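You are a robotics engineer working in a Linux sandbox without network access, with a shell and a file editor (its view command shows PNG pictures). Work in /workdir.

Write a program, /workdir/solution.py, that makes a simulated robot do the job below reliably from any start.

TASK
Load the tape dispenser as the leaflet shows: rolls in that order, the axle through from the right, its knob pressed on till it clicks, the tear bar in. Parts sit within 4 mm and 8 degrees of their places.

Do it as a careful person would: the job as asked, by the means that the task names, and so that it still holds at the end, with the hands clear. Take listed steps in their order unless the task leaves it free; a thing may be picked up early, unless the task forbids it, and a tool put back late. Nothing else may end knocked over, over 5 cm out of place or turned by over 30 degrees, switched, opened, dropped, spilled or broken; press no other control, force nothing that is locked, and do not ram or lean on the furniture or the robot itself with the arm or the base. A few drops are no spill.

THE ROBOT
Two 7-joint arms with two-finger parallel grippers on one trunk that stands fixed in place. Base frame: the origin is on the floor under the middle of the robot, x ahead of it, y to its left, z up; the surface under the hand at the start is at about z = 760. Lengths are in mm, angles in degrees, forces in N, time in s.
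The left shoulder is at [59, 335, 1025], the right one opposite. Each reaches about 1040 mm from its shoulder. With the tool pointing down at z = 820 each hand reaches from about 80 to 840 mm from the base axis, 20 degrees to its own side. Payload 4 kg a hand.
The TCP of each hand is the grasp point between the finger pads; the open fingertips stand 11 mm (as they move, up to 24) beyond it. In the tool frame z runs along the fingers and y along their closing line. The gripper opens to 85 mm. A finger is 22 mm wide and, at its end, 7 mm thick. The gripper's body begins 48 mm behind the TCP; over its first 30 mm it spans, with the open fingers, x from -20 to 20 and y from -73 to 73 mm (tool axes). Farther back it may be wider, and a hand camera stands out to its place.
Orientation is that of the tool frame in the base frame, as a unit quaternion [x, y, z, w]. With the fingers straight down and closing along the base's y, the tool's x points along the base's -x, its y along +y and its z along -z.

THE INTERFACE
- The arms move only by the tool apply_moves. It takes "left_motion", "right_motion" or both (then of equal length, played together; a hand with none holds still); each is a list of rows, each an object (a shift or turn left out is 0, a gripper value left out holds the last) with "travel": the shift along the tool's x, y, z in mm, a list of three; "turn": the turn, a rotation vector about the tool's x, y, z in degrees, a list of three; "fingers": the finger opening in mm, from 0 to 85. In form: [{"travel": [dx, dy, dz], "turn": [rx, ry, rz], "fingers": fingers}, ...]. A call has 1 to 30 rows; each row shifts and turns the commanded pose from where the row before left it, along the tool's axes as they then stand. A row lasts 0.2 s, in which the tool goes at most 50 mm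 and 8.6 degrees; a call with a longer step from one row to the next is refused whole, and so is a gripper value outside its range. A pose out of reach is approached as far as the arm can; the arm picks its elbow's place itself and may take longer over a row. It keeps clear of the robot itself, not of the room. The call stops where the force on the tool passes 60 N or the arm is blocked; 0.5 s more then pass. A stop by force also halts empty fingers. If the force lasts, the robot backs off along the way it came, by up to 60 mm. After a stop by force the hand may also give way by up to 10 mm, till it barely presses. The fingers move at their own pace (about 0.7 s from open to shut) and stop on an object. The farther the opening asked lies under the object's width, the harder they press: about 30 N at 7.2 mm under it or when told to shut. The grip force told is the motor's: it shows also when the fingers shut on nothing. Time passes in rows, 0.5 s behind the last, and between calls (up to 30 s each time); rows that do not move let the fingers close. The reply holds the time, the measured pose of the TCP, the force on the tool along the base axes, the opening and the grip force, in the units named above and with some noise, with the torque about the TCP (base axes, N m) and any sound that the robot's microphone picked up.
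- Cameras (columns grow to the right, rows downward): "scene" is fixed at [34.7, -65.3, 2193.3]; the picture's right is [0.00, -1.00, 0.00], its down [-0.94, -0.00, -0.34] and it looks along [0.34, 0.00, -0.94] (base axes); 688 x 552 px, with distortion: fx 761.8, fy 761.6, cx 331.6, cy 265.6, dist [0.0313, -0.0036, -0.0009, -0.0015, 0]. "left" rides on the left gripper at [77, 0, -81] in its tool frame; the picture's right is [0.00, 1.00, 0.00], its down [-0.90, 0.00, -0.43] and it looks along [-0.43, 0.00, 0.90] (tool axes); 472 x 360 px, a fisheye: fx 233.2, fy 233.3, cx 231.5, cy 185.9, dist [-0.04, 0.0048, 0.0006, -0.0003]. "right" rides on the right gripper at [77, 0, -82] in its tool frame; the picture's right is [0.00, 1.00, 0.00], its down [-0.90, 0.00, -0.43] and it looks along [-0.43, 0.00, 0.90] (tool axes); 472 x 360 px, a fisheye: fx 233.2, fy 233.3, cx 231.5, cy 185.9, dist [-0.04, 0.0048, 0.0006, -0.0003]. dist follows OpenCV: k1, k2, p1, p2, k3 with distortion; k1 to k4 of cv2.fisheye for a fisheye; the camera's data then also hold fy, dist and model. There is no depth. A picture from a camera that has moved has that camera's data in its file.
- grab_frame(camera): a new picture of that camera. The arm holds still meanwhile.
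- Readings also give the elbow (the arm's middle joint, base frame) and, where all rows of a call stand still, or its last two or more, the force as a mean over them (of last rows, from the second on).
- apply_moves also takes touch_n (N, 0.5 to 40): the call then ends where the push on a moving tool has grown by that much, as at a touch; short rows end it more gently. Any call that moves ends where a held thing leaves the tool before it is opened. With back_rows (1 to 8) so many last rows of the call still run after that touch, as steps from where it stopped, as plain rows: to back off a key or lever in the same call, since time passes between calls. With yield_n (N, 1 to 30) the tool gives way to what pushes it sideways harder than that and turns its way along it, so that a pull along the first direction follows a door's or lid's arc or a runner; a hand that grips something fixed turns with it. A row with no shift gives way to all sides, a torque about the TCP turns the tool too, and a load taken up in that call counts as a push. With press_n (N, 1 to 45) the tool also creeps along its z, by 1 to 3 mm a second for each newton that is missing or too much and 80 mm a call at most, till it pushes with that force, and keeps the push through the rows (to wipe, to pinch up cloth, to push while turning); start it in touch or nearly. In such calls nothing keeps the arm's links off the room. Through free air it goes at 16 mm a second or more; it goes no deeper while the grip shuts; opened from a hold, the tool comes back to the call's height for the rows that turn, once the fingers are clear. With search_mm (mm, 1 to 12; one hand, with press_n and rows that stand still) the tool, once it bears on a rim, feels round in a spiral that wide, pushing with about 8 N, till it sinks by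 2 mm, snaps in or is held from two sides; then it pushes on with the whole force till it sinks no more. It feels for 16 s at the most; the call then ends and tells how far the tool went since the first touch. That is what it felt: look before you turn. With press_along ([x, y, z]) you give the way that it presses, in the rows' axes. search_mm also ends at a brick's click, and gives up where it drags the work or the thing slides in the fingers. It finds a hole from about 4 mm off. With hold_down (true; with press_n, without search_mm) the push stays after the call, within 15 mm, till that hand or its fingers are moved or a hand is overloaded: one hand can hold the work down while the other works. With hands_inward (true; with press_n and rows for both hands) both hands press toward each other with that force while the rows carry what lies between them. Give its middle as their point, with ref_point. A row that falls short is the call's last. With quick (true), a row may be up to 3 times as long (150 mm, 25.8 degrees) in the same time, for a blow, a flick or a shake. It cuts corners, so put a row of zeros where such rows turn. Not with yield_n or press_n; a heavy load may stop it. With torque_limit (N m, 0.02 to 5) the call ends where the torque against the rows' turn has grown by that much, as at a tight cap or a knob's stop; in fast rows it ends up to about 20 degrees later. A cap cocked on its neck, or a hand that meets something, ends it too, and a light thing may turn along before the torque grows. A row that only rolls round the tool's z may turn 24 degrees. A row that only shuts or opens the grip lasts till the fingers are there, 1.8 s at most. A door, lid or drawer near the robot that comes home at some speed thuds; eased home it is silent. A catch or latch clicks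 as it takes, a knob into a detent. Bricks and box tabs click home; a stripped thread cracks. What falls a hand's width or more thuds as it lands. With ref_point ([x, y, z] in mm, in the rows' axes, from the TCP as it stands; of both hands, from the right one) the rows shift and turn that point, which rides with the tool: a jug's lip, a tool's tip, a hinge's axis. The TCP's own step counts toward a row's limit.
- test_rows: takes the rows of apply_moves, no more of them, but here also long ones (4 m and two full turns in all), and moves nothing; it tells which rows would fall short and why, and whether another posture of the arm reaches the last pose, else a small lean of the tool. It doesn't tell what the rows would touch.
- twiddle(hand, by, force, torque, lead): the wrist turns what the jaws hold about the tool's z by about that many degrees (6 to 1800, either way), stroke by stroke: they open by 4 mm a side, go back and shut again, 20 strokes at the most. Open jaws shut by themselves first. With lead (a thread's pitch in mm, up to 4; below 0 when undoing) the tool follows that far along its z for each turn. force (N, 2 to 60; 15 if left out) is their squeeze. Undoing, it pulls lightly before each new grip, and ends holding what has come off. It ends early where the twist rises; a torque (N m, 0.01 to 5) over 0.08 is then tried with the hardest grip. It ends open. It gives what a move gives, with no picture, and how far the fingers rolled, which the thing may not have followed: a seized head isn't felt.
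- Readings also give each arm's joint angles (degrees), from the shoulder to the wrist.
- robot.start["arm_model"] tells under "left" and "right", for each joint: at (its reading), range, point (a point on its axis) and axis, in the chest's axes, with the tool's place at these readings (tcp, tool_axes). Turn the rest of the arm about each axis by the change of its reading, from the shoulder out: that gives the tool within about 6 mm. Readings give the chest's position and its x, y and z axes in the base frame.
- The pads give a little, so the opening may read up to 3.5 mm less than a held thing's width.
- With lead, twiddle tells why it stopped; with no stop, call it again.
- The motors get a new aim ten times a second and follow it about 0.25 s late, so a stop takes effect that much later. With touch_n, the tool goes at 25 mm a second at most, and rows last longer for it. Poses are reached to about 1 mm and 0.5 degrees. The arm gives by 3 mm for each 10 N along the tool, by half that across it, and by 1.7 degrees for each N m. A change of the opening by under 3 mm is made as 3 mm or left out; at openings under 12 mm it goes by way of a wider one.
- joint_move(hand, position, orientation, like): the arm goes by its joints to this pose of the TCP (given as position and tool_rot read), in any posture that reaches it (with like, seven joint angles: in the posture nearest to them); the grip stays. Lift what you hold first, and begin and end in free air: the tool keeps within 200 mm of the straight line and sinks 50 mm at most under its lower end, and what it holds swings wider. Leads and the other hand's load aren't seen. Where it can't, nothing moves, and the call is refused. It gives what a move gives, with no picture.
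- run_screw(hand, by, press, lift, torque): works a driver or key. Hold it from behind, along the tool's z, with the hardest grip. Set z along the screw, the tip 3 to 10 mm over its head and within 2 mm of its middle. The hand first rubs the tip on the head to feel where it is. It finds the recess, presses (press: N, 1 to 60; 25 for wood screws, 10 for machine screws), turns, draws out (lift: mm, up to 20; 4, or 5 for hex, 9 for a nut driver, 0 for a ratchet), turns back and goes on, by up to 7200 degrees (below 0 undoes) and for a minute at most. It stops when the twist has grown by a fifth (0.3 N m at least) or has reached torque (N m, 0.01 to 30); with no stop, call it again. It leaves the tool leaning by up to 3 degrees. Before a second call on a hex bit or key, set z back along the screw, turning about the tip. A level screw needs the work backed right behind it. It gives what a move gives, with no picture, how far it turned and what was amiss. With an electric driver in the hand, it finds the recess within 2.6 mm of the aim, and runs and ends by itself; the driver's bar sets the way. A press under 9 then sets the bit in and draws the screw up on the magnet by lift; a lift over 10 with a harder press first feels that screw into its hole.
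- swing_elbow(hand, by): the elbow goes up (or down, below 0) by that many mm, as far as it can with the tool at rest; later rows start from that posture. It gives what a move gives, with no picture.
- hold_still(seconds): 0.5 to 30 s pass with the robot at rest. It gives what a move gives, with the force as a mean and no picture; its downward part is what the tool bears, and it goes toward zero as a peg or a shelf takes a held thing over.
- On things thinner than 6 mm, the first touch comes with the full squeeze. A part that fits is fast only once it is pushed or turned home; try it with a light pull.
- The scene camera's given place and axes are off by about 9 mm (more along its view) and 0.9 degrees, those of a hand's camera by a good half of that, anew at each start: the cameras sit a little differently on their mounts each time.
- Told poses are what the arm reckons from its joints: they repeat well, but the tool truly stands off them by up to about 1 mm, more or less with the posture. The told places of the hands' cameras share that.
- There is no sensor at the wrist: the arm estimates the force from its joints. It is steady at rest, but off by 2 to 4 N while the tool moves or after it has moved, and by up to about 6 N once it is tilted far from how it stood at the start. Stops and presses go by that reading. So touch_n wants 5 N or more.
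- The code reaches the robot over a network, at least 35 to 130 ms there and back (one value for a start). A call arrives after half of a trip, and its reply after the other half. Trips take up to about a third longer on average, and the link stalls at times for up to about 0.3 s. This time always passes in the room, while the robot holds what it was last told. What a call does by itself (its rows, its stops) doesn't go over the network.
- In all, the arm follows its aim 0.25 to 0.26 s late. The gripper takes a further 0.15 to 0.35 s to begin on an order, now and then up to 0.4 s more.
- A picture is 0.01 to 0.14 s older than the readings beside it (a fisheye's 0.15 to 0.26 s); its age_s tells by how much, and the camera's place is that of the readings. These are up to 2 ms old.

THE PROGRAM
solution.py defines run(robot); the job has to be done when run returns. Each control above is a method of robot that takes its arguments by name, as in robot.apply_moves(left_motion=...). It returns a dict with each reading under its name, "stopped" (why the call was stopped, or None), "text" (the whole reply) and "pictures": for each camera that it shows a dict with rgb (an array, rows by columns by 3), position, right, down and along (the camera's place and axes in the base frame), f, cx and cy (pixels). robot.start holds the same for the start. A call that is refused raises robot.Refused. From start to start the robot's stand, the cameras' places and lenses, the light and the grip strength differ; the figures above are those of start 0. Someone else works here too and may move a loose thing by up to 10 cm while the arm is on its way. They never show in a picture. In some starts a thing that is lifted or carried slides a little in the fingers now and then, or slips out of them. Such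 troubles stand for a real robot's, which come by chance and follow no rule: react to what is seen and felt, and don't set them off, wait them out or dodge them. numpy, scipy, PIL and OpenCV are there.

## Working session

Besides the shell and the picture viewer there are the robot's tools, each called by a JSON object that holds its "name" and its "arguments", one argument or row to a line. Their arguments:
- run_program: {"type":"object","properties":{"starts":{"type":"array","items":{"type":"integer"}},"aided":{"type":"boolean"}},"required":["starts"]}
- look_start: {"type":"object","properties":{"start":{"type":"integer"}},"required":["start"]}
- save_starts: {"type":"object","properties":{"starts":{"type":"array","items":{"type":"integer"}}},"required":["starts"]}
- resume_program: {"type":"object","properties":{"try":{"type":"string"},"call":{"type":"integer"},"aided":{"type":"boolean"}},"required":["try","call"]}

Start 0 reads:
t: 0.0
left_position: [498.5, 216.7, 1051.7]
left_tool_rot: [0.0, 1.0, 0.0, 0.0]
left_wrist_force: [0.0, 0.0, 0.0]
left_torque: [0.0, 0.0, 0.0]
left_width: 85.2
left_grip_force: 0.2
left_joint angles: [-14.4, 26.2, -45.7, 79.7, 18.7, 81.8, 149.0]
left_elbow: [234.0, 381.9, 1404.1]
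right_position: [432.4, -156.2, 1079.3]
right_tool_rot: [0.0, 1.0, 0.0, 0.0]
right_wrist_force: [0.0, 0.0, 0.0]
right_torque: [0.0, 0.0, 0.0]
right_width: 85.2
right_grip_force: 0.1
right_joint angles: [-4.6, 18.0, -41.0, 83.4, 11.8, 83.0, 143.6]
right_elbow: [184.9, -347.0, 1426.0]
chest position: [0.1, 0.1, 1024.9]
chest axes: [[1.0, 0.0, 0.0], [0.0, 1.0, 0.0], [0.0, 0.0, 1.0]]
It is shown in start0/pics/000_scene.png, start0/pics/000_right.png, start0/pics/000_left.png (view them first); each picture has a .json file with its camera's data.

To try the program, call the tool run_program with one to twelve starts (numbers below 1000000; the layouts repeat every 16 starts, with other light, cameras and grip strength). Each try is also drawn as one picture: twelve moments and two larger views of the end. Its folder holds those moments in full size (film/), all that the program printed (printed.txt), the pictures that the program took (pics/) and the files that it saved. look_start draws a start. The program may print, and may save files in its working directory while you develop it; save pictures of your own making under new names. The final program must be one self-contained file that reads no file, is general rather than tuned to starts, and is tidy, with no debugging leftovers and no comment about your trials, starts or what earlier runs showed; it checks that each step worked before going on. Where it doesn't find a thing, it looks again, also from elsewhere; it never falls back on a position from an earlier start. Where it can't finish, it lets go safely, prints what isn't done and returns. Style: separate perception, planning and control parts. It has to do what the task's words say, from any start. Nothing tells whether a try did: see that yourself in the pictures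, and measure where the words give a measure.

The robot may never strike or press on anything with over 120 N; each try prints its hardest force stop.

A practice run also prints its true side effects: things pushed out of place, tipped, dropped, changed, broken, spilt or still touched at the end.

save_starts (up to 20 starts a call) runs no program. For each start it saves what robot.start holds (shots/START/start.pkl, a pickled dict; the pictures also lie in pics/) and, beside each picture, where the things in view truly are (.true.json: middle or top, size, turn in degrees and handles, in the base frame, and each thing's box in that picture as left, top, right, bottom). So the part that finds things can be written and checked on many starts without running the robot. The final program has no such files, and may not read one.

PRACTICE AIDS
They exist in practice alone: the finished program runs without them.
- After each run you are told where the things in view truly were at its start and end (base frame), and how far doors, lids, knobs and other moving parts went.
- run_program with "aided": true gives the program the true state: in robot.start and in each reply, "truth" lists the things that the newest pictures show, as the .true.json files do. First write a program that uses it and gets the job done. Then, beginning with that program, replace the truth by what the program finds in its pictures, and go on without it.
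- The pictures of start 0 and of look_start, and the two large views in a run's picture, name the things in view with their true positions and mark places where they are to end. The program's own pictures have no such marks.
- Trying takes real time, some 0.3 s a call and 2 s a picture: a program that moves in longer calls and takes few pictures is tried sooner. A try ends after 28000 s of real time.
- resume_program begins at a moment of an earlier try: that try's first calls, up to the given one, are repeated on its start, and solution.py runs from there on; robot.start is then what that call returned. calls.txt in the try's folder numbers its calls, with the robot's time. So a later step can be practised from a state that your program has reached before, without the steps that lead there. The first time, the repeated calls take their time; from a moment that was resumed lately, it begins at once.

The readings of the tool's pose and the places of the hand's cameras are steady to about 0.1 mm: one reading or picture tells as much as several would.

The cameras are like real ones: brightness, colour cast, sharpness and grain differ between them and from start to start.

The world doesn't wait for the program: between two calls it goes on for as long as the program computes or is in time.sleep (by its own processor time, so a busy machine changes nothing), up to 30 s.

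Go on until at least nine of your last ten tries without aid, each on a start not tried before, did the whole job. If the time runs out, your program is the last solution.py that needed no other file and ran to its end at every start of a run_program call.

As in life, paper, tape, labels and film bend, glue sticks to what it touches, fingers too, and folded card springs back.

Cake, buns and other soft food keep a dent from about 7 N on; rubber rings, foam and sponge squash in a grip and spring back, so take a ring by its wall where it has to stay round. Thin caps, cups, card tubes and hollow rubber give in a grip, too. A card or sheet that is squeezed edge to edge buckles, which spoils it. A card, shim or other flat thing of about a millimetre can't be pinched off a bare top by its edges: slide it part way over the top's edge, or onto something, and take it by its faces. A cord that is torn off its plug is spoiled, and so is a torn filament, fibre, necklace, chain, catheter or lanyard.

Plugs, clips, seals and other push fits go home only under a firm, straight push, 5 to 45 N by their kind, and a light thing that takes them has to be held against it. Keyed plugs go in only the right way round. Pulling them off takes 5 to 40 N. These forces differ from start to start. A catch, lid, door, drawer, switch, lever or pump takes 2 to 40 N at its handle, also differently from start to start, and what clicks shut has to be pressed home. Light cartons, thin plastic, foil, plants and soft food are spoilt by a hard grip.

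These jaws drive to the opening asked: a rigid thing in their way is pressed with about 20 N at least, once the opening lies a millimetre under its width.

```bash
cd /workdir; ls -laR . | head -50; for f in start0/pics/*.json; do echo $f; cat $f; echo; done; nproc; free -g; python3 -c "import cv2, numpy, scipy; print(cv2.__version__, numpy.__version__, scipy.__version__)"
```

```text
.:
total 16
drwxr-xr-x  4 agent agent 4096 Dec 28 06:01 .
drwxr-xr-x 22 root  root  4096 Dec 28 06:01 ..
drwxr-xr-x  2 agent agent 4096 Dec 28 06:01 pics
drwxr-xr-x  3 agent agent 4096 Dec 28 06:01 start0

./pics:
total 8
drwxr-xr-x 2 agent agent 4096 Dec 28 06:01 .
drwxr-xr-x 4 agent agent 4096 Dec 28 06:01 ..

./start0:
total 12
drwxr-xr-x 3 agent agent 4096 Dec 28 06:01 .
drwxr-xr-x 4 agent agent 4096 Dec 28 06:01 ..
drwxr-xr-x 2 agent agent 4096 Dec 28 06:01 pics

./start0/pics:
total 1140
drwxr-xr-x 2 agent agent   4096 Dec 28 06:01 .
drwxr-xr-x 3 agent agent   4096 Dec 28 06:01 ..
-rw-r--r-- 1 agent agent    268 Jan  1  1970 000_left.json
-rw-r--r-- 1 agent agent 259163 Jan  1  1970 000_left.png
-rw-r--r-- 1 agent agent    269 Jan  1  1970 000_right.json
-rw-r--r-- 1 agent agent 306330 Jan  1  1970 000_right.png
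-rw-r--r-- 1 agent agent    269 Jan  1  1970 000_scene.json
-rw-r--r-- 1 agent agent 575087 Jan  1  1970 000_scene.png
start0/pics/000_left.json
{"position": [421.0, 216.9, 1132.6], "right": [-0.0008, 1.0, 0.0016], "down": [0.9023, 0.0001, 0.4312], "along": [0.4312, 0.0018, -0.9023], "f": 233.2, "cx": 231.5, "cy": 185.9, "fy": 233.3, "dist": [-0.04, 0.0048, 0.0006, -0.0003], "model": "fisheye", "age_s": 0.221}
start0/pics/000_right.json
{"position": [355.8, -156.8, 1160.8], "right": [-0.0005, 1.0, 0.0017], "down": [0.9026, -0.0003, 0.4305], "along": [0.4305, 0.0018, -0.9026], "f": 233.2, "cx": 231.5, "cy": 185.9, "fy": 233.3, "dist": [-0.04, 0.0048, 0.0006, -0.0003], "model": "fisheye", "age_s": 0.18}
start0/pics/000_scene.json
{"position": [34.7, -65.3, 2193.3], "right": [0.004, -1.0, 0.0], "down": [-0.941, -0.0037, -0.3385], "along": [0.3385, 0.0013, -0.941], "f": 761.8, "cx": 331.6, "cy": 265.6, "fy": 761.6, "dist": [0.0313, -0.0036, -0.0009, -0.0015, 0], "model": "radial", "age_s": 0.047}
2
               total        used        free      shared  buff/cache   available
Mem:               3           0           3           0           0           3
Swap:              0           0           0
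4.12.0 2.3.5 1.16.1
```

View /workdir/start0/pics/000_scene.png

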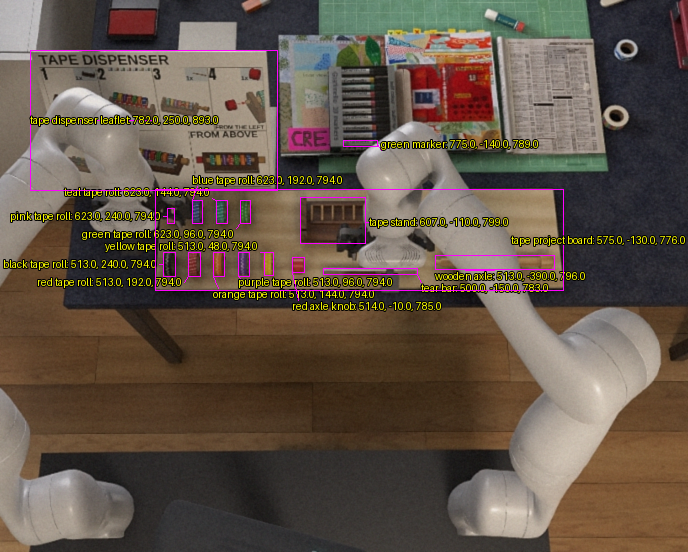

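View /workdir/start0/pics/000_right.png

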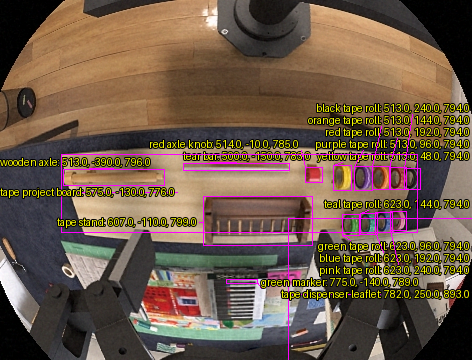

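View /workdir/start0/pics/000_left.png

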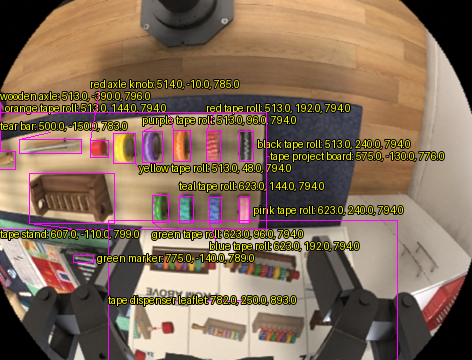

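{"name": "save_starts", "arguments": {
  "starts": [0,1,2,3,4,5,6,7,8,9,10,11,12,13,14,15]
}}

```text
shots/0: start.pkl, pics/000_scene.true.json, pics/000_right.true.json, pics/000_left.true.json
shots/1: start.pkl, pics/000_scene.true.json, pics/000_right.true.json, pics/000_left.true.json
shots/2: start.pkl, pics/000_scene.true.json, pics/000_right.true.json, pics/000_left.true.json
shots/3: start.pkl, pics/000_scene.true.json, pics/000_right.true.json, pics/000_left.true.json
shots/4: start.pkl, pics/000_scene.true.json, pics/000_right.true.json, pics/000_left.true.json
shots/5: start.pkl, pics/000_scene.true.json, pics/000_right.true.json, pics/000_left.true.json
shots/6: start.pkl, pics/000_scene.true.json, pics/000_right.true.json, pics/000_left.true.json
shots/7: start.pkl, pics/000_scene.true.json, pics/000_right.true.json, pics/000_left.true.json
shots/8: start.pkl, pics/000_scene.true.json, pics/000_right.true.json, pics/000_left.true.json
shots/9: start.pkl, pics/000_scene.true.json, pics/000_right.true.json, pics/000_left.true.json
shots/10: start.pkl, pics/000_scene.true.json, pics/000_right.true.json, pics/000_left.true.json
shots/11: start.pkl, pics/000_scene.true.json, pics/000_right.true.json, pics/000_left.true.json
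shots/12: start.pkl, pics/000_scene.true.json, pics/000_right.true.json, pics/000_left.true.json
shots/13: start.pkl, pics/000_scene.true.json, pics/000_right.true.json, pics/000_left.true.json
shots/14: start.pkl, pics/000_scene.true.json, pics/000_right.true.json, pics/000_left.true.json
shots/15: start.pkl, pics/000_scene.true.json, pics/000_right.true.json, pics/000_left.true.json
```

```bash
cd /workdir; ls -R shots/0; python3 -c "
import json
d=json.load(open('shots/0/pics/000_scene.true.json'))
print(type(d))
for k in (d if isinstance(d,list) else d.items()): print(k)
import pickle
s=pickle.load(open('shots/0/start.pkl','rb'))
for k,v in s.items():
    if k=='pictures':
        for c,p in v.items(): print(c,{a:(b if a!='rgb' else b.shape) for a,b in p.items()})
    else: print(k,v)
"
```

```text
shots/0:
pics
start.pkl

shots/0/pics:
000_left.json
000_left.png
000_left.true.json
000_right.json
000_right.png
000_right.true.json
000_scene.json
000_scene.png
000_scene.true.json
<class 'dict'>
('time_s', 0.0)
('things', [{'name': 'teal tape roll', 'centre': [623.0, 144.0, 794.0], 'size': [45.0, 45.0, 15.0], 'yaw': 0.0, 'tilt': 90, 'foot_top_z': [769.0, 818.0], 'box': [216, 200, 227, 223]}, {'name': 'yellow tape roll', 'centre': [513.0, 48.0, 794.0], 'size': [45.0, 45.0, 15.0], 'yaw': 0.0, 'tilt': 90, 'foot_top_z': [769.0, 818.0], 'box': [264, 252, 273, 275]}, {'name': 'purple tape roll', 'centre': [513.0, 96.0, 794.0], 'size': [45.0, 45.0, 15.0], 'yaw': 0.0, 'tilt': 90, 'foot_top_z': [769.0, 818.0], 'box': [238, 252, 249, 276]}, {'name': 'red tape roll', 'centre': [513.0, 192.0, 794.0], 'size': [45.0, 45.0, 15.0], 'yaw': 0.0, 'tilt': 90, 'foot_top_z': [769.0, 818.0], 'box': [188, 252, 200, 276]}, {'name': 'green tape roll', 'centre': [623.0, 96.0, 794.0], 'size': [45.0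, 45.0, 15.0], 'yaw': 0.0, 'tilt': 90, 'foot_top_z': [769.0, 818.0], 'box': [240, 200, 250, 223]}, {'name': 'orange tape roll', 'centre': [513.0, 144.0, 794.0], 'size': [45.0, 45.0, 15.0], 'yaw': 0.0, 'tilt': 90, 'foot_top_z': [769.0, 818.0], 'box': [213, 252, 224, 276]}, {'name': 'blue tape roll', 'centre': [623.0, 192.0, 794.0], 'size': [45.0, 45.0, 15.0], 'yaw': 0.0, 'tilt': 90, 'foot_top_z': [769.0, 818.0], 'box': [192, 200, 202, 223]}, {'name': 'wooden axle', 'centre': [513.0, -390.0, 796.0], 'size': [28.0, 28.0, 227.0], 'yaw': 0.0, 'tilt': 90, 'foot_top_z': [781.0, 810.0], 'box': [435, 255, 554, 269]}, {'name': 'tear bar', 'centre': [500.0, -150.0, 783.0], 'size': [183.0, 4.0, 24.0], 'yaw': -90.0, 'tilt': 0, 'foot_top_z': [771.0, 795.0], 'box': [323, 268, 417, 274]}, {'name': 'red axle knob', 'centre': [514.0, -10.0, 785.0], 'size': [28.0, 28.0, 22.0], 'yaw': 180.0, 'tilt': 90, 'foot_top_z': [770.0, 800.0], 'box': [292, 257, 304, 272]}, {'name': 'black tape roll', 'centre': [513.0, 240.0, 794.0], 'size': [45.0, 45.0, 15.0], 'yaw': 0.0, 'tilt': 90, 'foot_top_z': [769.0, 818.0], 'box': [163, 252, 175, 276]}, {'name': 'pink tape roll', 'centre': [623.0, 240.0, 794.0], 'size': [45.0, 45.0, 15.0], 'yaw': 0.0, 'tilt': 90, 'foot_top_z': [769.0, 818.0], 'box': [167, 208, 174, 223]}, {'name': 'tape project board', 'centre': [575.0, -130.0, 776.0], 'size': [800.0, 210.0, 33.0], 'yaw': -90.0, 'tilt': 0, 'foot_top_z': [760.0, 793.0], 'box': [155, 189, 563, 290]}, {'name': 'tape stand', 'centre': [607.0, -110.0, 799.0], 'size': [191.0, 86.0, 56.0], 'yaw': -90.0, 'tilt': 0, 'foot_top_z': [771.0, 827.0], 'box': [300, 197, 365, 243]}, {'name': 'tape dispenser leaflet', 'centre': [782.0, 250.0, 893.0], 'size': [420.0, 193.0, 265.0], 'yaw': -90.0, 'tilt': 0, 'foot_top_z': [760.0, 1025.0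], 'box': [30, 50, 277, 190]}, {'name': 'green marker', 'centre': [775.0, -140.0, 789.0], 'size': [15.0, 15.0, 129.0], 'yaw': -179.0, 'tilt': 90, 'foot_top_z': [779.0, 799.0], 'box': [343, 140, 377, 146]}])
stopped None
text t: 0.0
left_position: [498.5, 216.7, 1051.7]
left_tool_rot: [0.0, 1.0, 0.0, 0.0]
left_wrist_force: [0.0, 0.0, 0.0]
left_torque: [0.0, 0.0, 0.0]
left_width: 85.2
left_grip_force: 0.2
left_joint angles: [-14.4, 26.2, -45.7, 79.7, 18.7, 81.8, 149.0]
left_elbow: [234.0, 381.9, 1404.1]
right_position: [432.4, -156.2, 1079.3]
right_tool_rot: [0.0, 1.0, 0.0, 0.0]
right_wrist_force: [0.0, 0.0, 0.0]
right_torque: [0.0, 0.0, 0.0]
right_width: 85.2
right_grip_force: 0.1
right_joint angles: [-4.6, 18.0, -41.0, 83.4, 11.8, 83.0, 143.6]
right_elbow: [184.9, -347.0, 1426.0]
chest position: [0.1, 0.1, 1024.9]
chest axes: [[1.0, 0.0, 0.0], [0.0, 1.0, 0.0], [0.0, 0.0, 1.0]]
t 0.0
left_position [498.5, 216.7, 1051.7]
left_tool_rot [0.0, 1.0, 0.0, 0.0]
left_wrist_force [0.0, 0.0, 0.0]
left_torque [0.0, 0.0, 0.0]
left_width 85.2
left_grip_force 0.2
left_joint angles [-14.4, 26.2, -45.7, 79.7, 18.7, 81.8, 149.0]
left_elbow [234.0, 381.9, 1404.1]
right_position [432.4, -156.2, 1079.3]
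right_tool_rot [0.0, 1.0, 0.0, 0.0]
right_wrist_force [0.0, 0.0, 0.0]
right_torque [0.0, 0.0, 0.0]
right_width 85.2
right_grip_force 0.1
right_joint angles [-4.6, 18.0, -41.0, 83.4, 11.8, 83.0, 143.6]
right_elbow [184.9, -347.0, 1426.0]
chest position [0.1, 0.1, 1024.9]
chest axes [[1.0, 0.0, 0.0], [0.0, 1.0, 0.0], [0.0, 0.0, 1.0]]
scene {'position': array([  34.7,  -65.3, 2193.3]), 'right': array([ 0.004, -1.   ,  0.   ]), 'down': array([-0.941 , -0.0037, -0.3385]), 'along': array([ 0.3385,  0.0013, -0.941 ]), 'f': 761.8, 'cx': 331.6, 'cy': 265.6, 'fy': 761.6, 'dist': array([ 0.0313, -0.0036, -0.0009, -0.0015,  0.    ]), 'model': 'radial', 'age_s': 0.047, 'rgb': (552, 688, 3)}
right {'position': array([ 355.8, -156.8, 1160.8]), 'right': array([-5.0e-04,  1.0e+00,  1.7e-03]), 'down': array([ 9.026e-01, -3.000e-04,  4.305e-01]), 'along': array([ 0.4305,  0.0018, -0.9026]), 'f': 233.2, 'cx': 231.5, 'cy': 185.9, 'fy': 233.3, 'dist': array([-0.04  ,  0.0048,  0.0006, -0.0003]), 'model': 'fisheye', 'age_s': 0.18, 'rgb': (360, 472, 3)}
left {'position': array([ 421. ,  216.9, 1132.6]), 'right': array([-8.0e-04,  1.0e+00,  1.6e-03]), 'down': array([9.023e-01, 1.000e-04, 4.312e-01]), 'along': array([ 0.4312,  0.0018, -0.9023]), 'f': 233.2, 'cx': 231.5, 'cy': 185.9, 'fy': 233.3, 'dist': array([-0.04  ,  0.0048,  0.0006, -0.0003]), 'model': 'fisheye', 'age_s': 0.221, 'rgb': (360, 472, 3)}
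arm_model {'left': {'at': [-14.4, 26.25, -45.68, 79.65, 18.67, 81.77, 149.03], 'range': [[-175.0, 175.0], [-126.0, 126.0], [-175.0, 175.0], [2.0, 145.0], [-175.0, 175.0], [-117.0, 117.0], [-175.0, 175.0]], 'point': [[60.0, 330.0, -128.4], [58.7, 335.2, 0.0], [147.2, 364.5, 188.7], [234.5, 382.3, 379.4], [408.6, 270.9, 351.6], [498.4, 216.9, 336.5], [498.4, 216.8, 169.0]], 'axis': [[0.0, 0.0, -1.0], [-0.2486, 0.9686, 0.0], [0.4284, 0.1099, 0.8969], [0.4479, 0.8362, -0.3164], [0.849, -0.5088, -0.1429], [0.5141, 0.8577, 0.0004], [0.0005, 0.0002, -1.0]], 'slides': [False, False, False, False, False, False, False], 'tcp': [498.5, 216.8, 27.0], 'tool_axes': [[-1.0, -0.0006, -0.0005], [-0.0006, 1.0, 0.0002], [0.0005, 0.0002, -1.0]]}, 'right': {'at': [-4.59, 18.0, -40.97, 83.4, 11.76, 82.97, 143.61], 'range': [[-175.0, 175.0], [-126.0, 126.0], [-175.0, 175.0], [2.0, 145.0], [-175.0, 175.0], [-117.0, 117.0], [-175.0, 175.0]], 'point': [[60.0, -330.0, -128.4], [59.6, -335.4, 0.0], [123.9, -346.9, 200.1], [185.1, -347.0, 401.5], [348.0, -219.1, 377.2], [432.4, -156.5, 364.3], [432.3, -156.3, 196.8]], 'axis': [[0.0, 0.0, 1.0], [0.08, 0.9968, 0.0], [-0.308, 0.0247, -0.9511], [-0.5611, 0.8026, 0.2026], [-0.7986, -0.5892, 0.1224], [-0.5937, 0.8047, 0.0003], [0.0002, -0.0002, 1.0]], 'slides': [False, False, False, False, False, False, False], 'tcp': [432.3, -156.3, 54.8], 'tool_axes': [[-1.0, -0.0005, 0.0002], [-0.0005, 1.0, 0.0002], [-0.0002, 0.0002, -1.0]]}}
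```

```bash
cd /workdir; mkdir -p view; python3 -c "
import cv2,numpy as np
ims=[cv2.imread(f'shots/{i}/pics/000_scene.png')[0:330] for i in range(16)]
for k in range(2):
    cv2.imwrite(f'view/scenes{k}.png',np.vstack([np.hstack(ims[8*k+2*r:8*k+2*r+2]) for r in range(4)]))
"
```

```text
(no output)
```

View /workdir/view/scenes0.png

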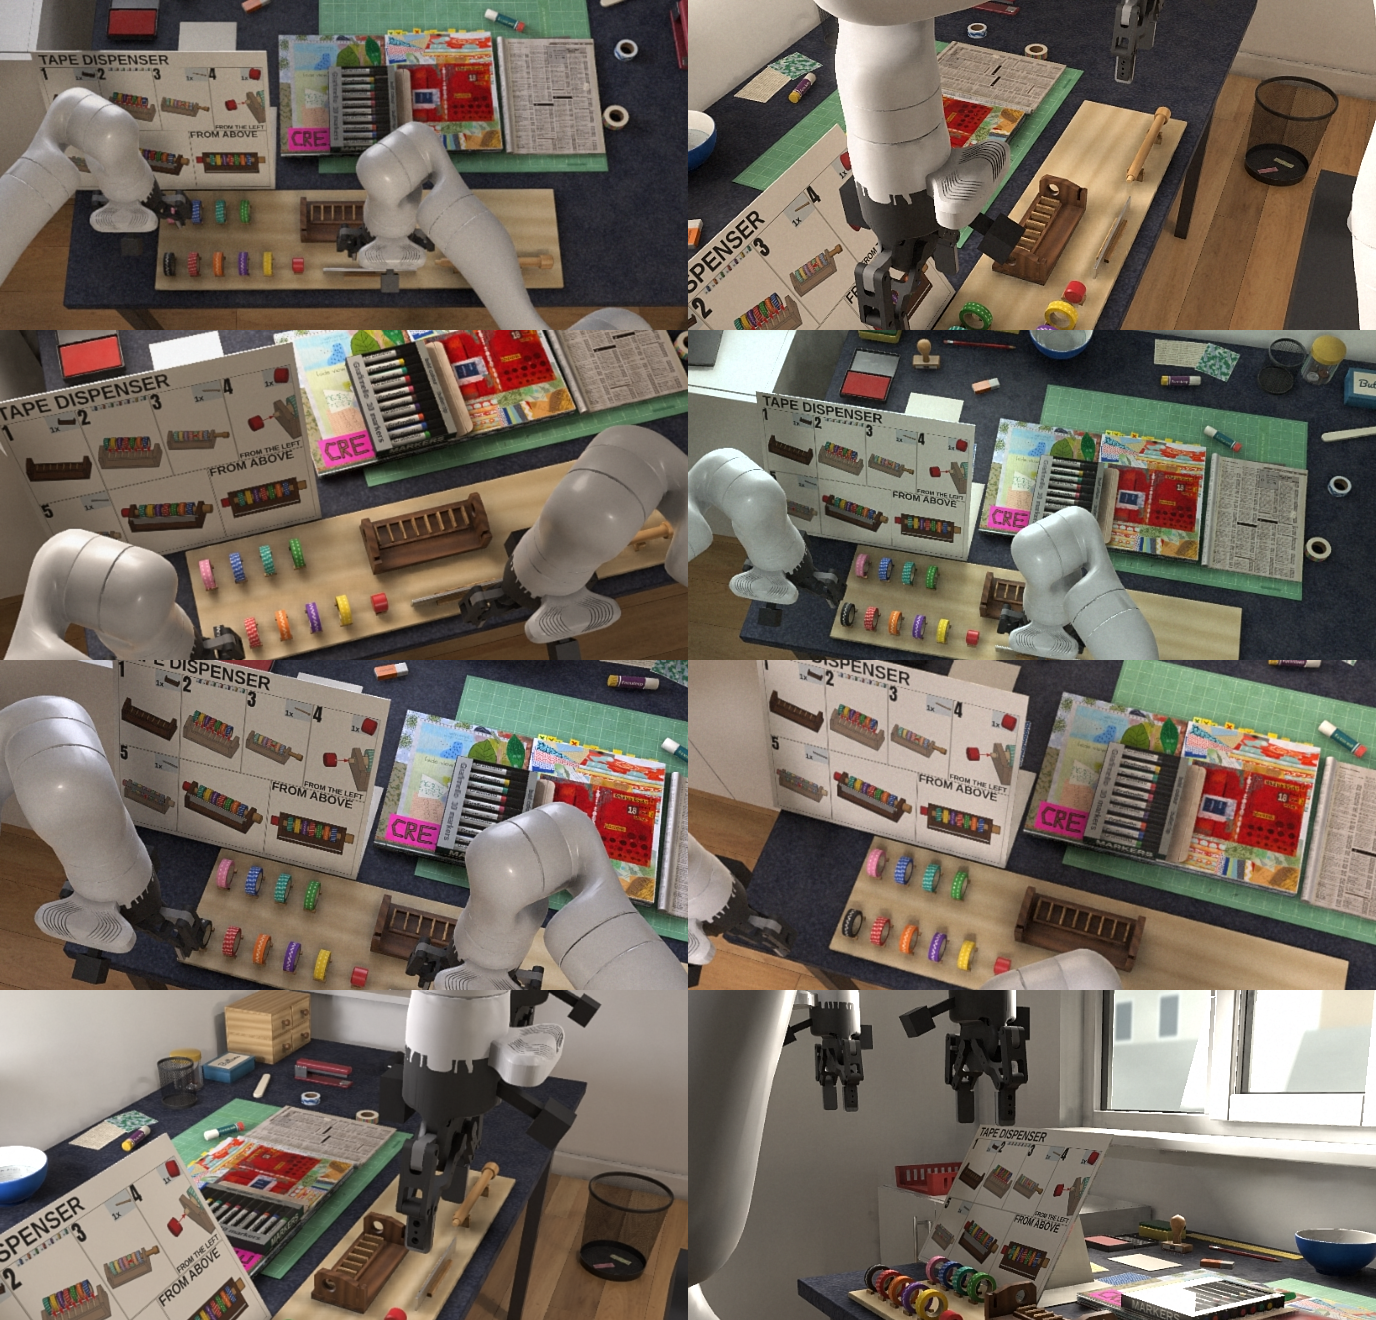

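View /workdir/view/scenes1.png

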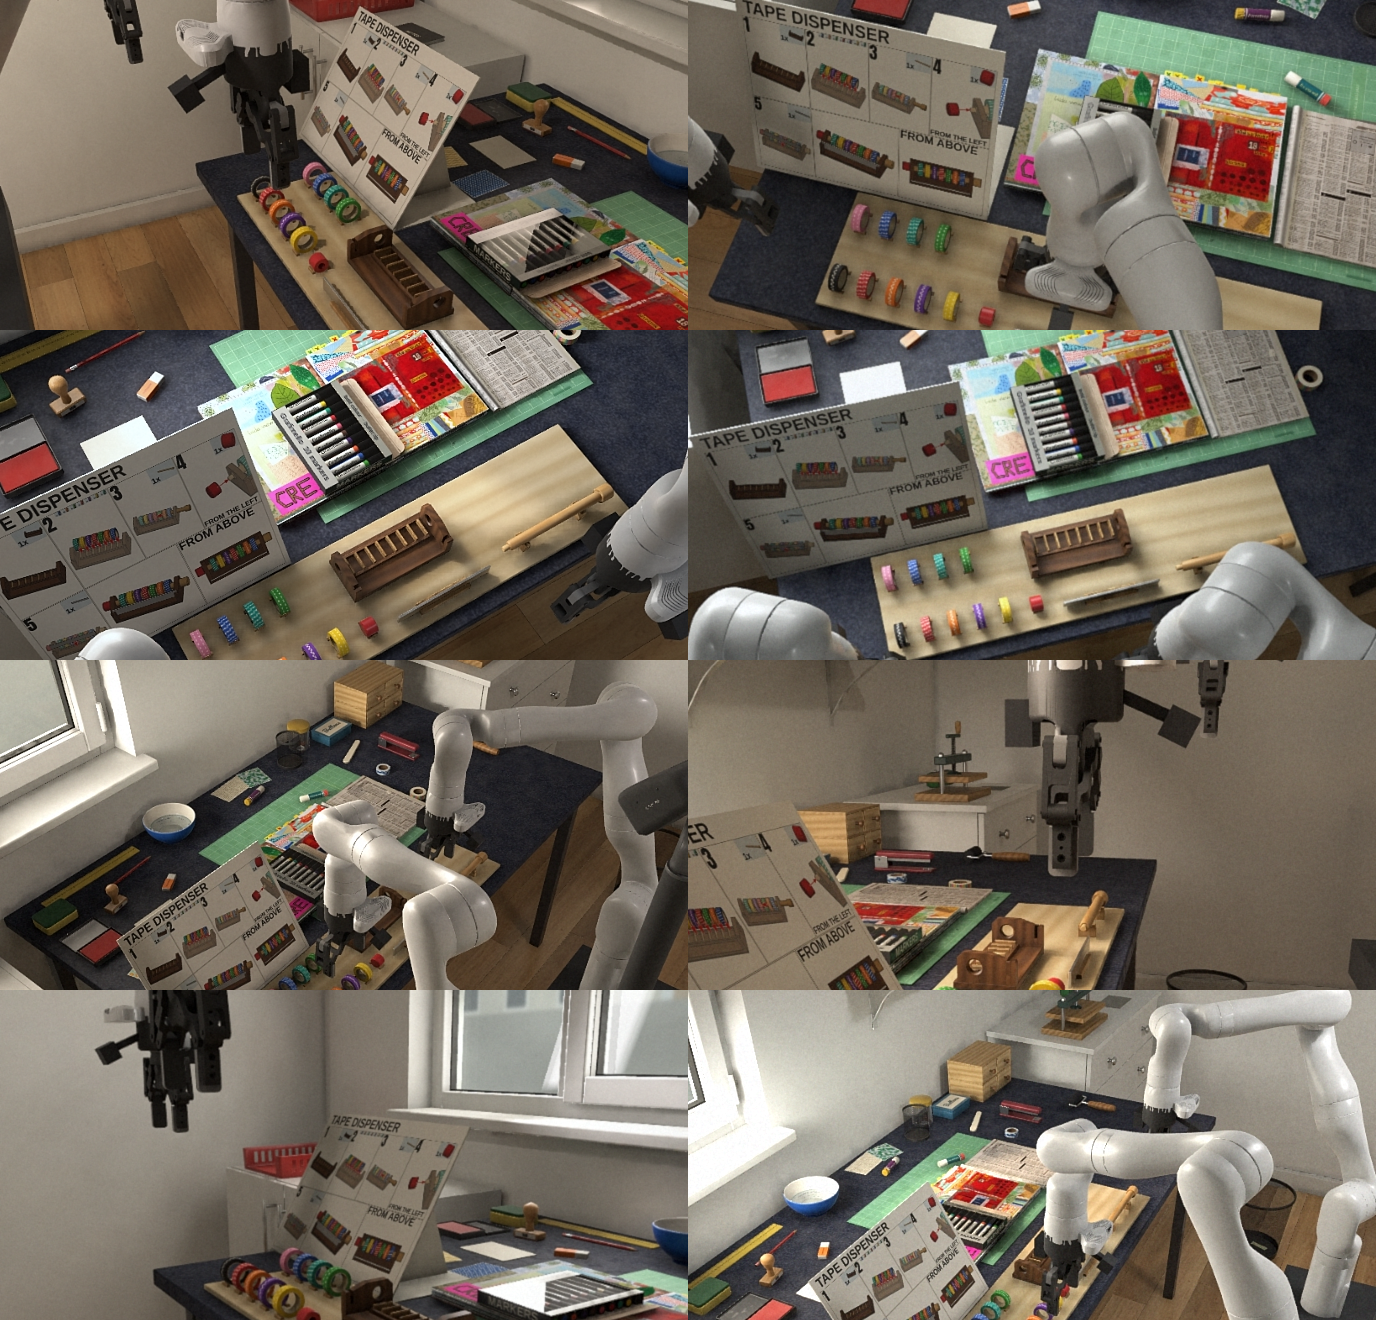

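```bash
cd /workdir; python3 -c "
import json,pickle
for i in range(16):
    th={}
    for c in ['scene','left','right']:
        for t in json.load(open(f'shots/{i}/pics/000_{c}.true.json'))['things']: th[t['name']]=t
    s=pickle.load(open(f'shots/{i}/start.pkl','rb'))
    print(i, s['left_position'], s['right_position'], s['chest position'], s['pictures']['scene']['position'])
    print('   ', '; '.join(f\"{n.split()[0]} {[int(v) for v in t['centre']]}\" for n,t in sorted(th.items(), key=lambda kv:(round(kv[1]['centre'][0]/50),kv[1]['centre'][1])) if 'roll' in n))
    print('   ', '; '.join(f\"{n.split()[-1]} {[int(v) for v in t['centre']]} {[int(v) for v in t['size']]} {t['yaw']}\" for n,t in sorted(th.items()) if 'roll' not in n))
"
```

```text
0 [498.5, 216.7, 1051.7] [432.4, -156.2, 1079.3] [0.1, 0.1, 1024.9] [  34.7  -65.3 2193.3]
    yellow [513, 48, 794]; purple [513, 96, 794]; orange [513, 144, 794]; red [513, 192, 794]; black [513, 240, 794]; green [623, 96, 794]; teal [623, 144, 794]; blue [623, 192, 794]; pink [623, 240, 794]
    marker [775, -140, 789] [15, 15, 129] -179.0; knob [514, -10, 785] [28, 28, 22] 180.0; leaflet [782, 250, 893] [420, 193, 265] -90.0; board [575, -130, 776] [800, 210, 33] -90.0; stand [607, -110, 799] [191, 86, 56] -90.0; bar [500, -150, 783] [183, 4, 24] -90.0; axle [513, -390, 796] [28, 28, 227] 0.0
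1 [509.3, 355.4, 1073.2] [448.0, -102.5, 1092.6] [-0.0, 0.1, 1024.6] [ 245.6  727.7 1554.6]
    yellow [463, 98, 794]; purple [464, 146, 794]; orange [464, 194, 794]; red [464, 242, 794]; black [464, 290, 794]; green [574, 146, 794]; teal [574, 194, 794]; blue [574, 242, 794]; pink [574, 290, 794]
    marker [725, -90, 789] [15, 15, 129] -179.0; knob [464, 40, 785] [28, 28, 22] 180.0; leaflet [732, 300, 893] [420, 193, 265] -90.0; board [525, -80, 776] [800, 210, 33] -90.0; stand [557, -60, 799] [191, 86, 56] -90.0; bar [450, -100, 783] [183, 4, 24] -90.0; axle [463, -340, 796] [28, 28, 227] 0.0
2 [517.0, 168.6, 1030.8] [493.3, -227.4, 1038.0] [-0.1, -0.0, 1024.7] [ 299.8   45.1 1857.5]
    yellow [613, -52, 794]; purple [613, -4, 794]; orange [613, 44, 794]; red [613, 92, 794]; black [614, 140, 794]; green [723, -4, 794]; teal [723, 44, 794]; blue [723, 92, 794]; pink [724, 140, 794]
    knob [614, -110, 785] [28, 28, 22] 180.0; leaflet [882, 150, 893] [420, 193, 265] -90.0; board [675, -230, 776] [800, 210, 33] -90.0; stand [707, -210, 799] [191, 86, 56] -90.0; bar [600, -250, 783] [183, 4, 24] -90.0; axle [613, -491, 796] [28, 28, 227] 0.0
3 [424.7, 176.1, 1080.0] [407.5, -213.1, 1098.9] [-0.1, 0.1, 1024.8] [  -6.9 -242.2 2169.9]
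    yellow [513, -2, 794]; purple [513, 46, 794]; orange [513, 94, 794]; red [514, 142, 794]; black [514, 190, 794]; green [623, 46, 794]; teal [623, 94, 794]; blue [624, 142, 794]; pink [624, 190, 794]
    knob [514, -60, 785] [28, 28, 22] 180.0; leaflet [782, 200, 893] [420, 193, 265] -90.0; board [575, -180, 776] [800, 210, 33] -90.0; stand [607, -160, 799] [191, 86, 56] -90.0; bar [500, -200, 783] [183, 4, 24] -90.0; axle [513, -441, 796] [28, 28, 227] 0.0
4 [473.7, 266.4, 1078.2] [533.6, -98.9, 1017.8] [0.1, -0.1, 1024.9] [ 196.8  -13.4 1828.1]
    yellow [613, 98, 794]; purple [614, 146, 794]; orange [614, 194, 794]; red [614, 242, 794]; black [614, 290, 794]; green [724, 146, 794]; teal [724, 194, 794]; blue [724, 242, 794]; pink [724, 290, 794]
    marker [893, -89, 790] [15, 15, 129] 0.0; marker [875, -90, 789] [15, 15, 129] -179.0; knob [614, 40, 785] [28, 28, 22] 180.0; board [675, -80, 776] [800, 210, 33] -90.0; stand [707, -60, 799] [191, 86, 56] -90.0; bar [600, -100, 783] [183, 4, 24] -90.0; axle [613, -341, 796] [28, 28, 227] 0.0
5 [495.7, 222.9, 1025.2] [424.2, -177.5, 1074.0] [-0.1, -0.2, 1024.7] [ 313.6 -206.3 1877.4]
    yellow [613, -2, 794]; purple [613, 46, 794]; orange [613, 94, 794]; red [614, 142, 794]; black [614, 190, 794]; green [723, 46, 794]; teal [723, 94, 794]; blue [724, 142, 794]; pink [724, 190, 794]
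    knob [614, -60, 785] [28, 28, 22] 180.0; leaflet [882, 200, 893] [420, 193, 265] -90.0; board [675, -180, 776] [800, 210, 33] -90.0; stand [707, -160, 799] [191, 86, 56] -90.0; bar [600, -200, 783] [183, 4, 24] -90.0; axle [613, -441, 796] [28, 28, 227] 0.0
6 [400.6, 225.3, 1115.1] [438.3, -139.0, 1102.3] [-0.1, -0.1, 1024.8] [ 246.2  748.9 1433.8]
    yellow [513, 48, 794]; purple [513, 96, 794]; orange [514, 144, 794]; red [514, 192, 794]; black [514, 240, 794]; green [623, 96, 794]; teal [624, 144, 794]; blue [624, 192, 794]; pink [624, 240, 794]
    knob [514, -10, 785] [28, 28, 22] 180.0; board [575, -130, 776] [800, 210, 33] -90.0; stand [607, -110, 799] [191, 86, 56] -90.0; bar [500, -150, 783] [183, 4, 24] -90.0; axle [513, -391, 796] [28, 28, 227] 0.0
7 [430.1, 332.8, 1073.2] [453.3, -76.4, 1066.5] [-0.1, -0.0, 1025.0] [  -4.2 -850.1 1105.5]
    yellow [463, 98, 794]; purple [464, 146, 794]; orange [464, 194, 794]; red [464, 242, 794]; black [464, 290, 794]; green [574, 146, 794]; teal [574, 194, 794]; blue [574, 242, 794]; pink [574, 290, 794]
    marker [725, -90, 789] [15, 15, 129] -179.0; knob [464, 40, 785] [28, 28, 22] 180.0; leaflet [732, 300, 893] [420, 193, 265] -90.0; board [525, -80, 776] [800, 210, 33] -90.0; stand [557, -60, 799] [191, 86, 56] -90.0; bar [450, -100, 783] [183, 4, 24] -90.0; axle [463, -340, 796] [28, 28, 227] 0.0
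8 [423.2, 179.3, 1082.0] [484.1, -248.2, 1074.8] [-0.0, -0.2, 1024.8] [ 241.9 -897.7 1466.7]
    yellow [613, -52, 794]; purple [613, -4, 794]; orange [613, 44, 794]; red [613, 92, 794]; black [614, 140, 794]; green [723, -4, 794]; teal [723, 44, 794]; blue [723, 92, 794]; pink [724, 140, 794]
    knob [614, -110, 785] [28, 28, 22] 180.0; board [675, -230, 776] [800, 210, 33] -90.0; stand [707, -210, 799] [191, 86, 56] -90.0; bar [600, -250, 783] [183, 4, 24] -90.0; axle [613, -491, 796] [28, 28, 227] 0.0
9 [481.1, 252.5, 1053.2] [511.2, -184.5, 1022.6] [0.0, -0.1, 1024.9] [ 194.9 -200.5 1872.6]
    yellow [513, -2, 794]; purple [513, 46, 794]; orange [513, 94, 794]; red [514, 142, 794]; black [514, 190, 794]; green [623, 46, 794]; teal [623, 94, 794]; blue [624, 142, 794]; pink [624, 190, 794]
    marker [776, -241, 790] [16, 16, 42] -179.0; marker [775, -190, 789] [15, 15, 129] -179.0; knob [514, -60, 785] [28, 28, 22] 180.0; board [575, -180, 776] [800, 210, 33] -90.0; stand [607, -160, 799] [191, 86, 56] -90.0; bar [500, -200, 783] [183, 4, 24] -90.0; axle [513, -441, 796] [28, 28, 227] 0.0
10 [513.4, 365.7, 1051.0] [433.1, -154.4, 1066.8] [0.1, -0.2, 1024.8] [ 334.5  279.5 1844.7]
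    yellow [613, 98, 794]; purple [613, 146, 794]; orange [613, 194, 794]; red [613, 242, 794]; black [613, 290, 794]; green [723, 146, 794]; teal [723, 194, 794]; blue [723, 242, 794]; pink [723, 290, 794]
    knob [614, 40, 785] [28, 28, 22] 180.0; leaflet [882, 300, 893] [420, 193, 265] -90.0; board [675, -80, 776] [800, 210, 33] -90.0; stand [707, -60, 799] [191, 86, 56] -90.0; bar [600, -100, 783] [183, 4, 24] -90.0; axle [613, -340, 796] [28, 28, 227] 0.0
11 [495.7, 222.9, 1064.3] [426.9, -171.0, 1063.9] [-0.1, 0.1, 1024.8] [ 344.1   49.2 1878.5]
    yellow [613, -2, 794]; purple [613, 46, 794]; orange [613, 94, 794]; red [613, 142, 794]; black [613, 190, 794]; green [723, 46, 794]; teal [723, 94, 794]; blue [723, 142, 794]; pink [723, 190, 794]
    knob [614, -60, 785] [28, 28, 22] 180.0; leaflet [882, 200, 893] [420, 193, 265] -90.0; board [675, -180, 776] [800, 210, 33] -90.0; stand [707, -160, 799] [191, 86, 56] -90.0; bar [600, -200, 783] [183, 4, 24] -90.0; axle [613, -440, 796] [28, 28, 227] 0.0
12 [416.3, 195.3, 1072.3] [433.3, -154.0, 1069.8] [-0.1, -0.1, 1024.6] [-180.7  975.1 2107.8]
    yellow [513, -2, 794]; purple [513, 46, 794]; orange [513, 94, 794]; red [514, 142, 794]; black [514, 190, 794]; green [623, 46, 794]; teal [623, 94, 794]; blue [624, 142, 794]; pink [624, 190, 794]
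    marker [775, -190, 789] [15, 15, 129] -179.0; knob [514, -60, 785] [28, 28, 22] 180.0; leaflet [782, 200, 893] [420, 193, 265] -90.0; board [575, -180, 776] [800, 210, 33] -90.0; stand [607, -160, 799] [191, 86, 56] -90.0; bar [500, -200, 783] [183, 4, 24] -90.0; axle [513, -441, 796] [28, 28, 227] 0.0
13 [545.3, 335.3, 1017.0] [439.0, -139.4, 1108.3] [-0.1, -0.1, 1024.9] [ 452.7  934.1 1122. ]
    yellow [613, 98, 794]; purple [613, 146, 794]; orange [613, 194, 794]; red [613, 242, 794]; black [613, 290, 794]; green [723, 146, 794]; teal [723, 194, 794]; blue [723, 242, 794]; pink [723, 290, 794]
    knob [614, 40, 785] [28, 28, 22] 180.0; leaflet [882, 300, 893] [420, 193, 265] -90.0; board [675, -80, 776] [800, 210, 33] -90.0; stand [707, -60, 799] [191, 86, 56] -90.0; bar [600, -100, 783] [183, 4, 24] -90.0; axle [613, -340, 796] [28, 28, 227] 0.0
14 [514.8, 174.2, 1042.1] [402.3, -222.6, 1115.4] [-0.1, -0.1, 1024.8] [ 140.1 -938.6 1148.7]
    yellow [613, -2, 794]; purple [613, 46, 794]; orange [613, 94, 794]; red [614, 142, 794]; black [614, 190, 794]; green [723, 46, 794]; teal [723, 94, 794]; blue [724, 142, 794]; pink [724, 190, 794]
    knob [614, -60, 785] [28, 28, 22] 180.0; leaflet [882, 200, 893] [420, 193, 265] -90.0; board [675, -180, 776] [800, 210, 33] -90.0; bar [600, -200, 783] [183, 4, 24] -90.0; axle [613, -441, 796] [28, 28, 227] 0.0
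15 [492.1, 229.7, 1020.8] [481.2, -252.6, 1064.5] [0.1, -0.1, 1024.9] [  79.9 1235.4 1900.5]
    yellow [613, -2, 794]; purple [613, 46, 794]; orange [613, 94, 794]; red [614, 142, 794]; black [614, 190, 794]; green [723, 46, 794]; teal [723, 94, 794]; blue [724, 142, 794]; pink [724, 190, 794]
    knob [614, -60, 785] [28, 28, 22] 180.0; leaflet [882, 200, 893] [420, 193, 265] -90.0; board [675, -180, 776] [800, 210, 33] -90.0; stand [707, -160, 799] [191, 86, 56] -90.0; bar [600, -200, 783] [183, 4, 24] -90.0; axle [613, -441, 796] [28, 28, 227] 0.0
```

```bash
cd /workdir; python3 -c "
import cv2,numpy as np
a=cv2.imread('shots/9/pics/000_scene.png')
cv2.imwrite('view/a.png',cv2.resize(a[0:230,30:350],None,fx=4,fy=4,interpolation=cv2.INTER_CUBIC))
a=cv2.imread('shots/1/pics/000_scene.png')
cv2.imwrite('view/b.png',cv2.resize(a[80:460,180:520],None,fx=3,fy=3,interpolation=cv2.INTER_CUBIC))
a=cv2.imread('shots/13/pics/000_scene.png')
cv2.imwrite('view/c.png',cv2.resize(a[200:552,150:600],None,fx=3,fy=3,interpolation=cv2.INTER_CUBIC))
a=cv2.imread('shots/7/pics/000_scene.png')
cv2.imwrite('view/d.png',cv2.resize(a[230:552,100:600],None,fx=3,fy=3,interpolation=cv2.INTER_CUBIC))
"
```

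```text
(no output)
```

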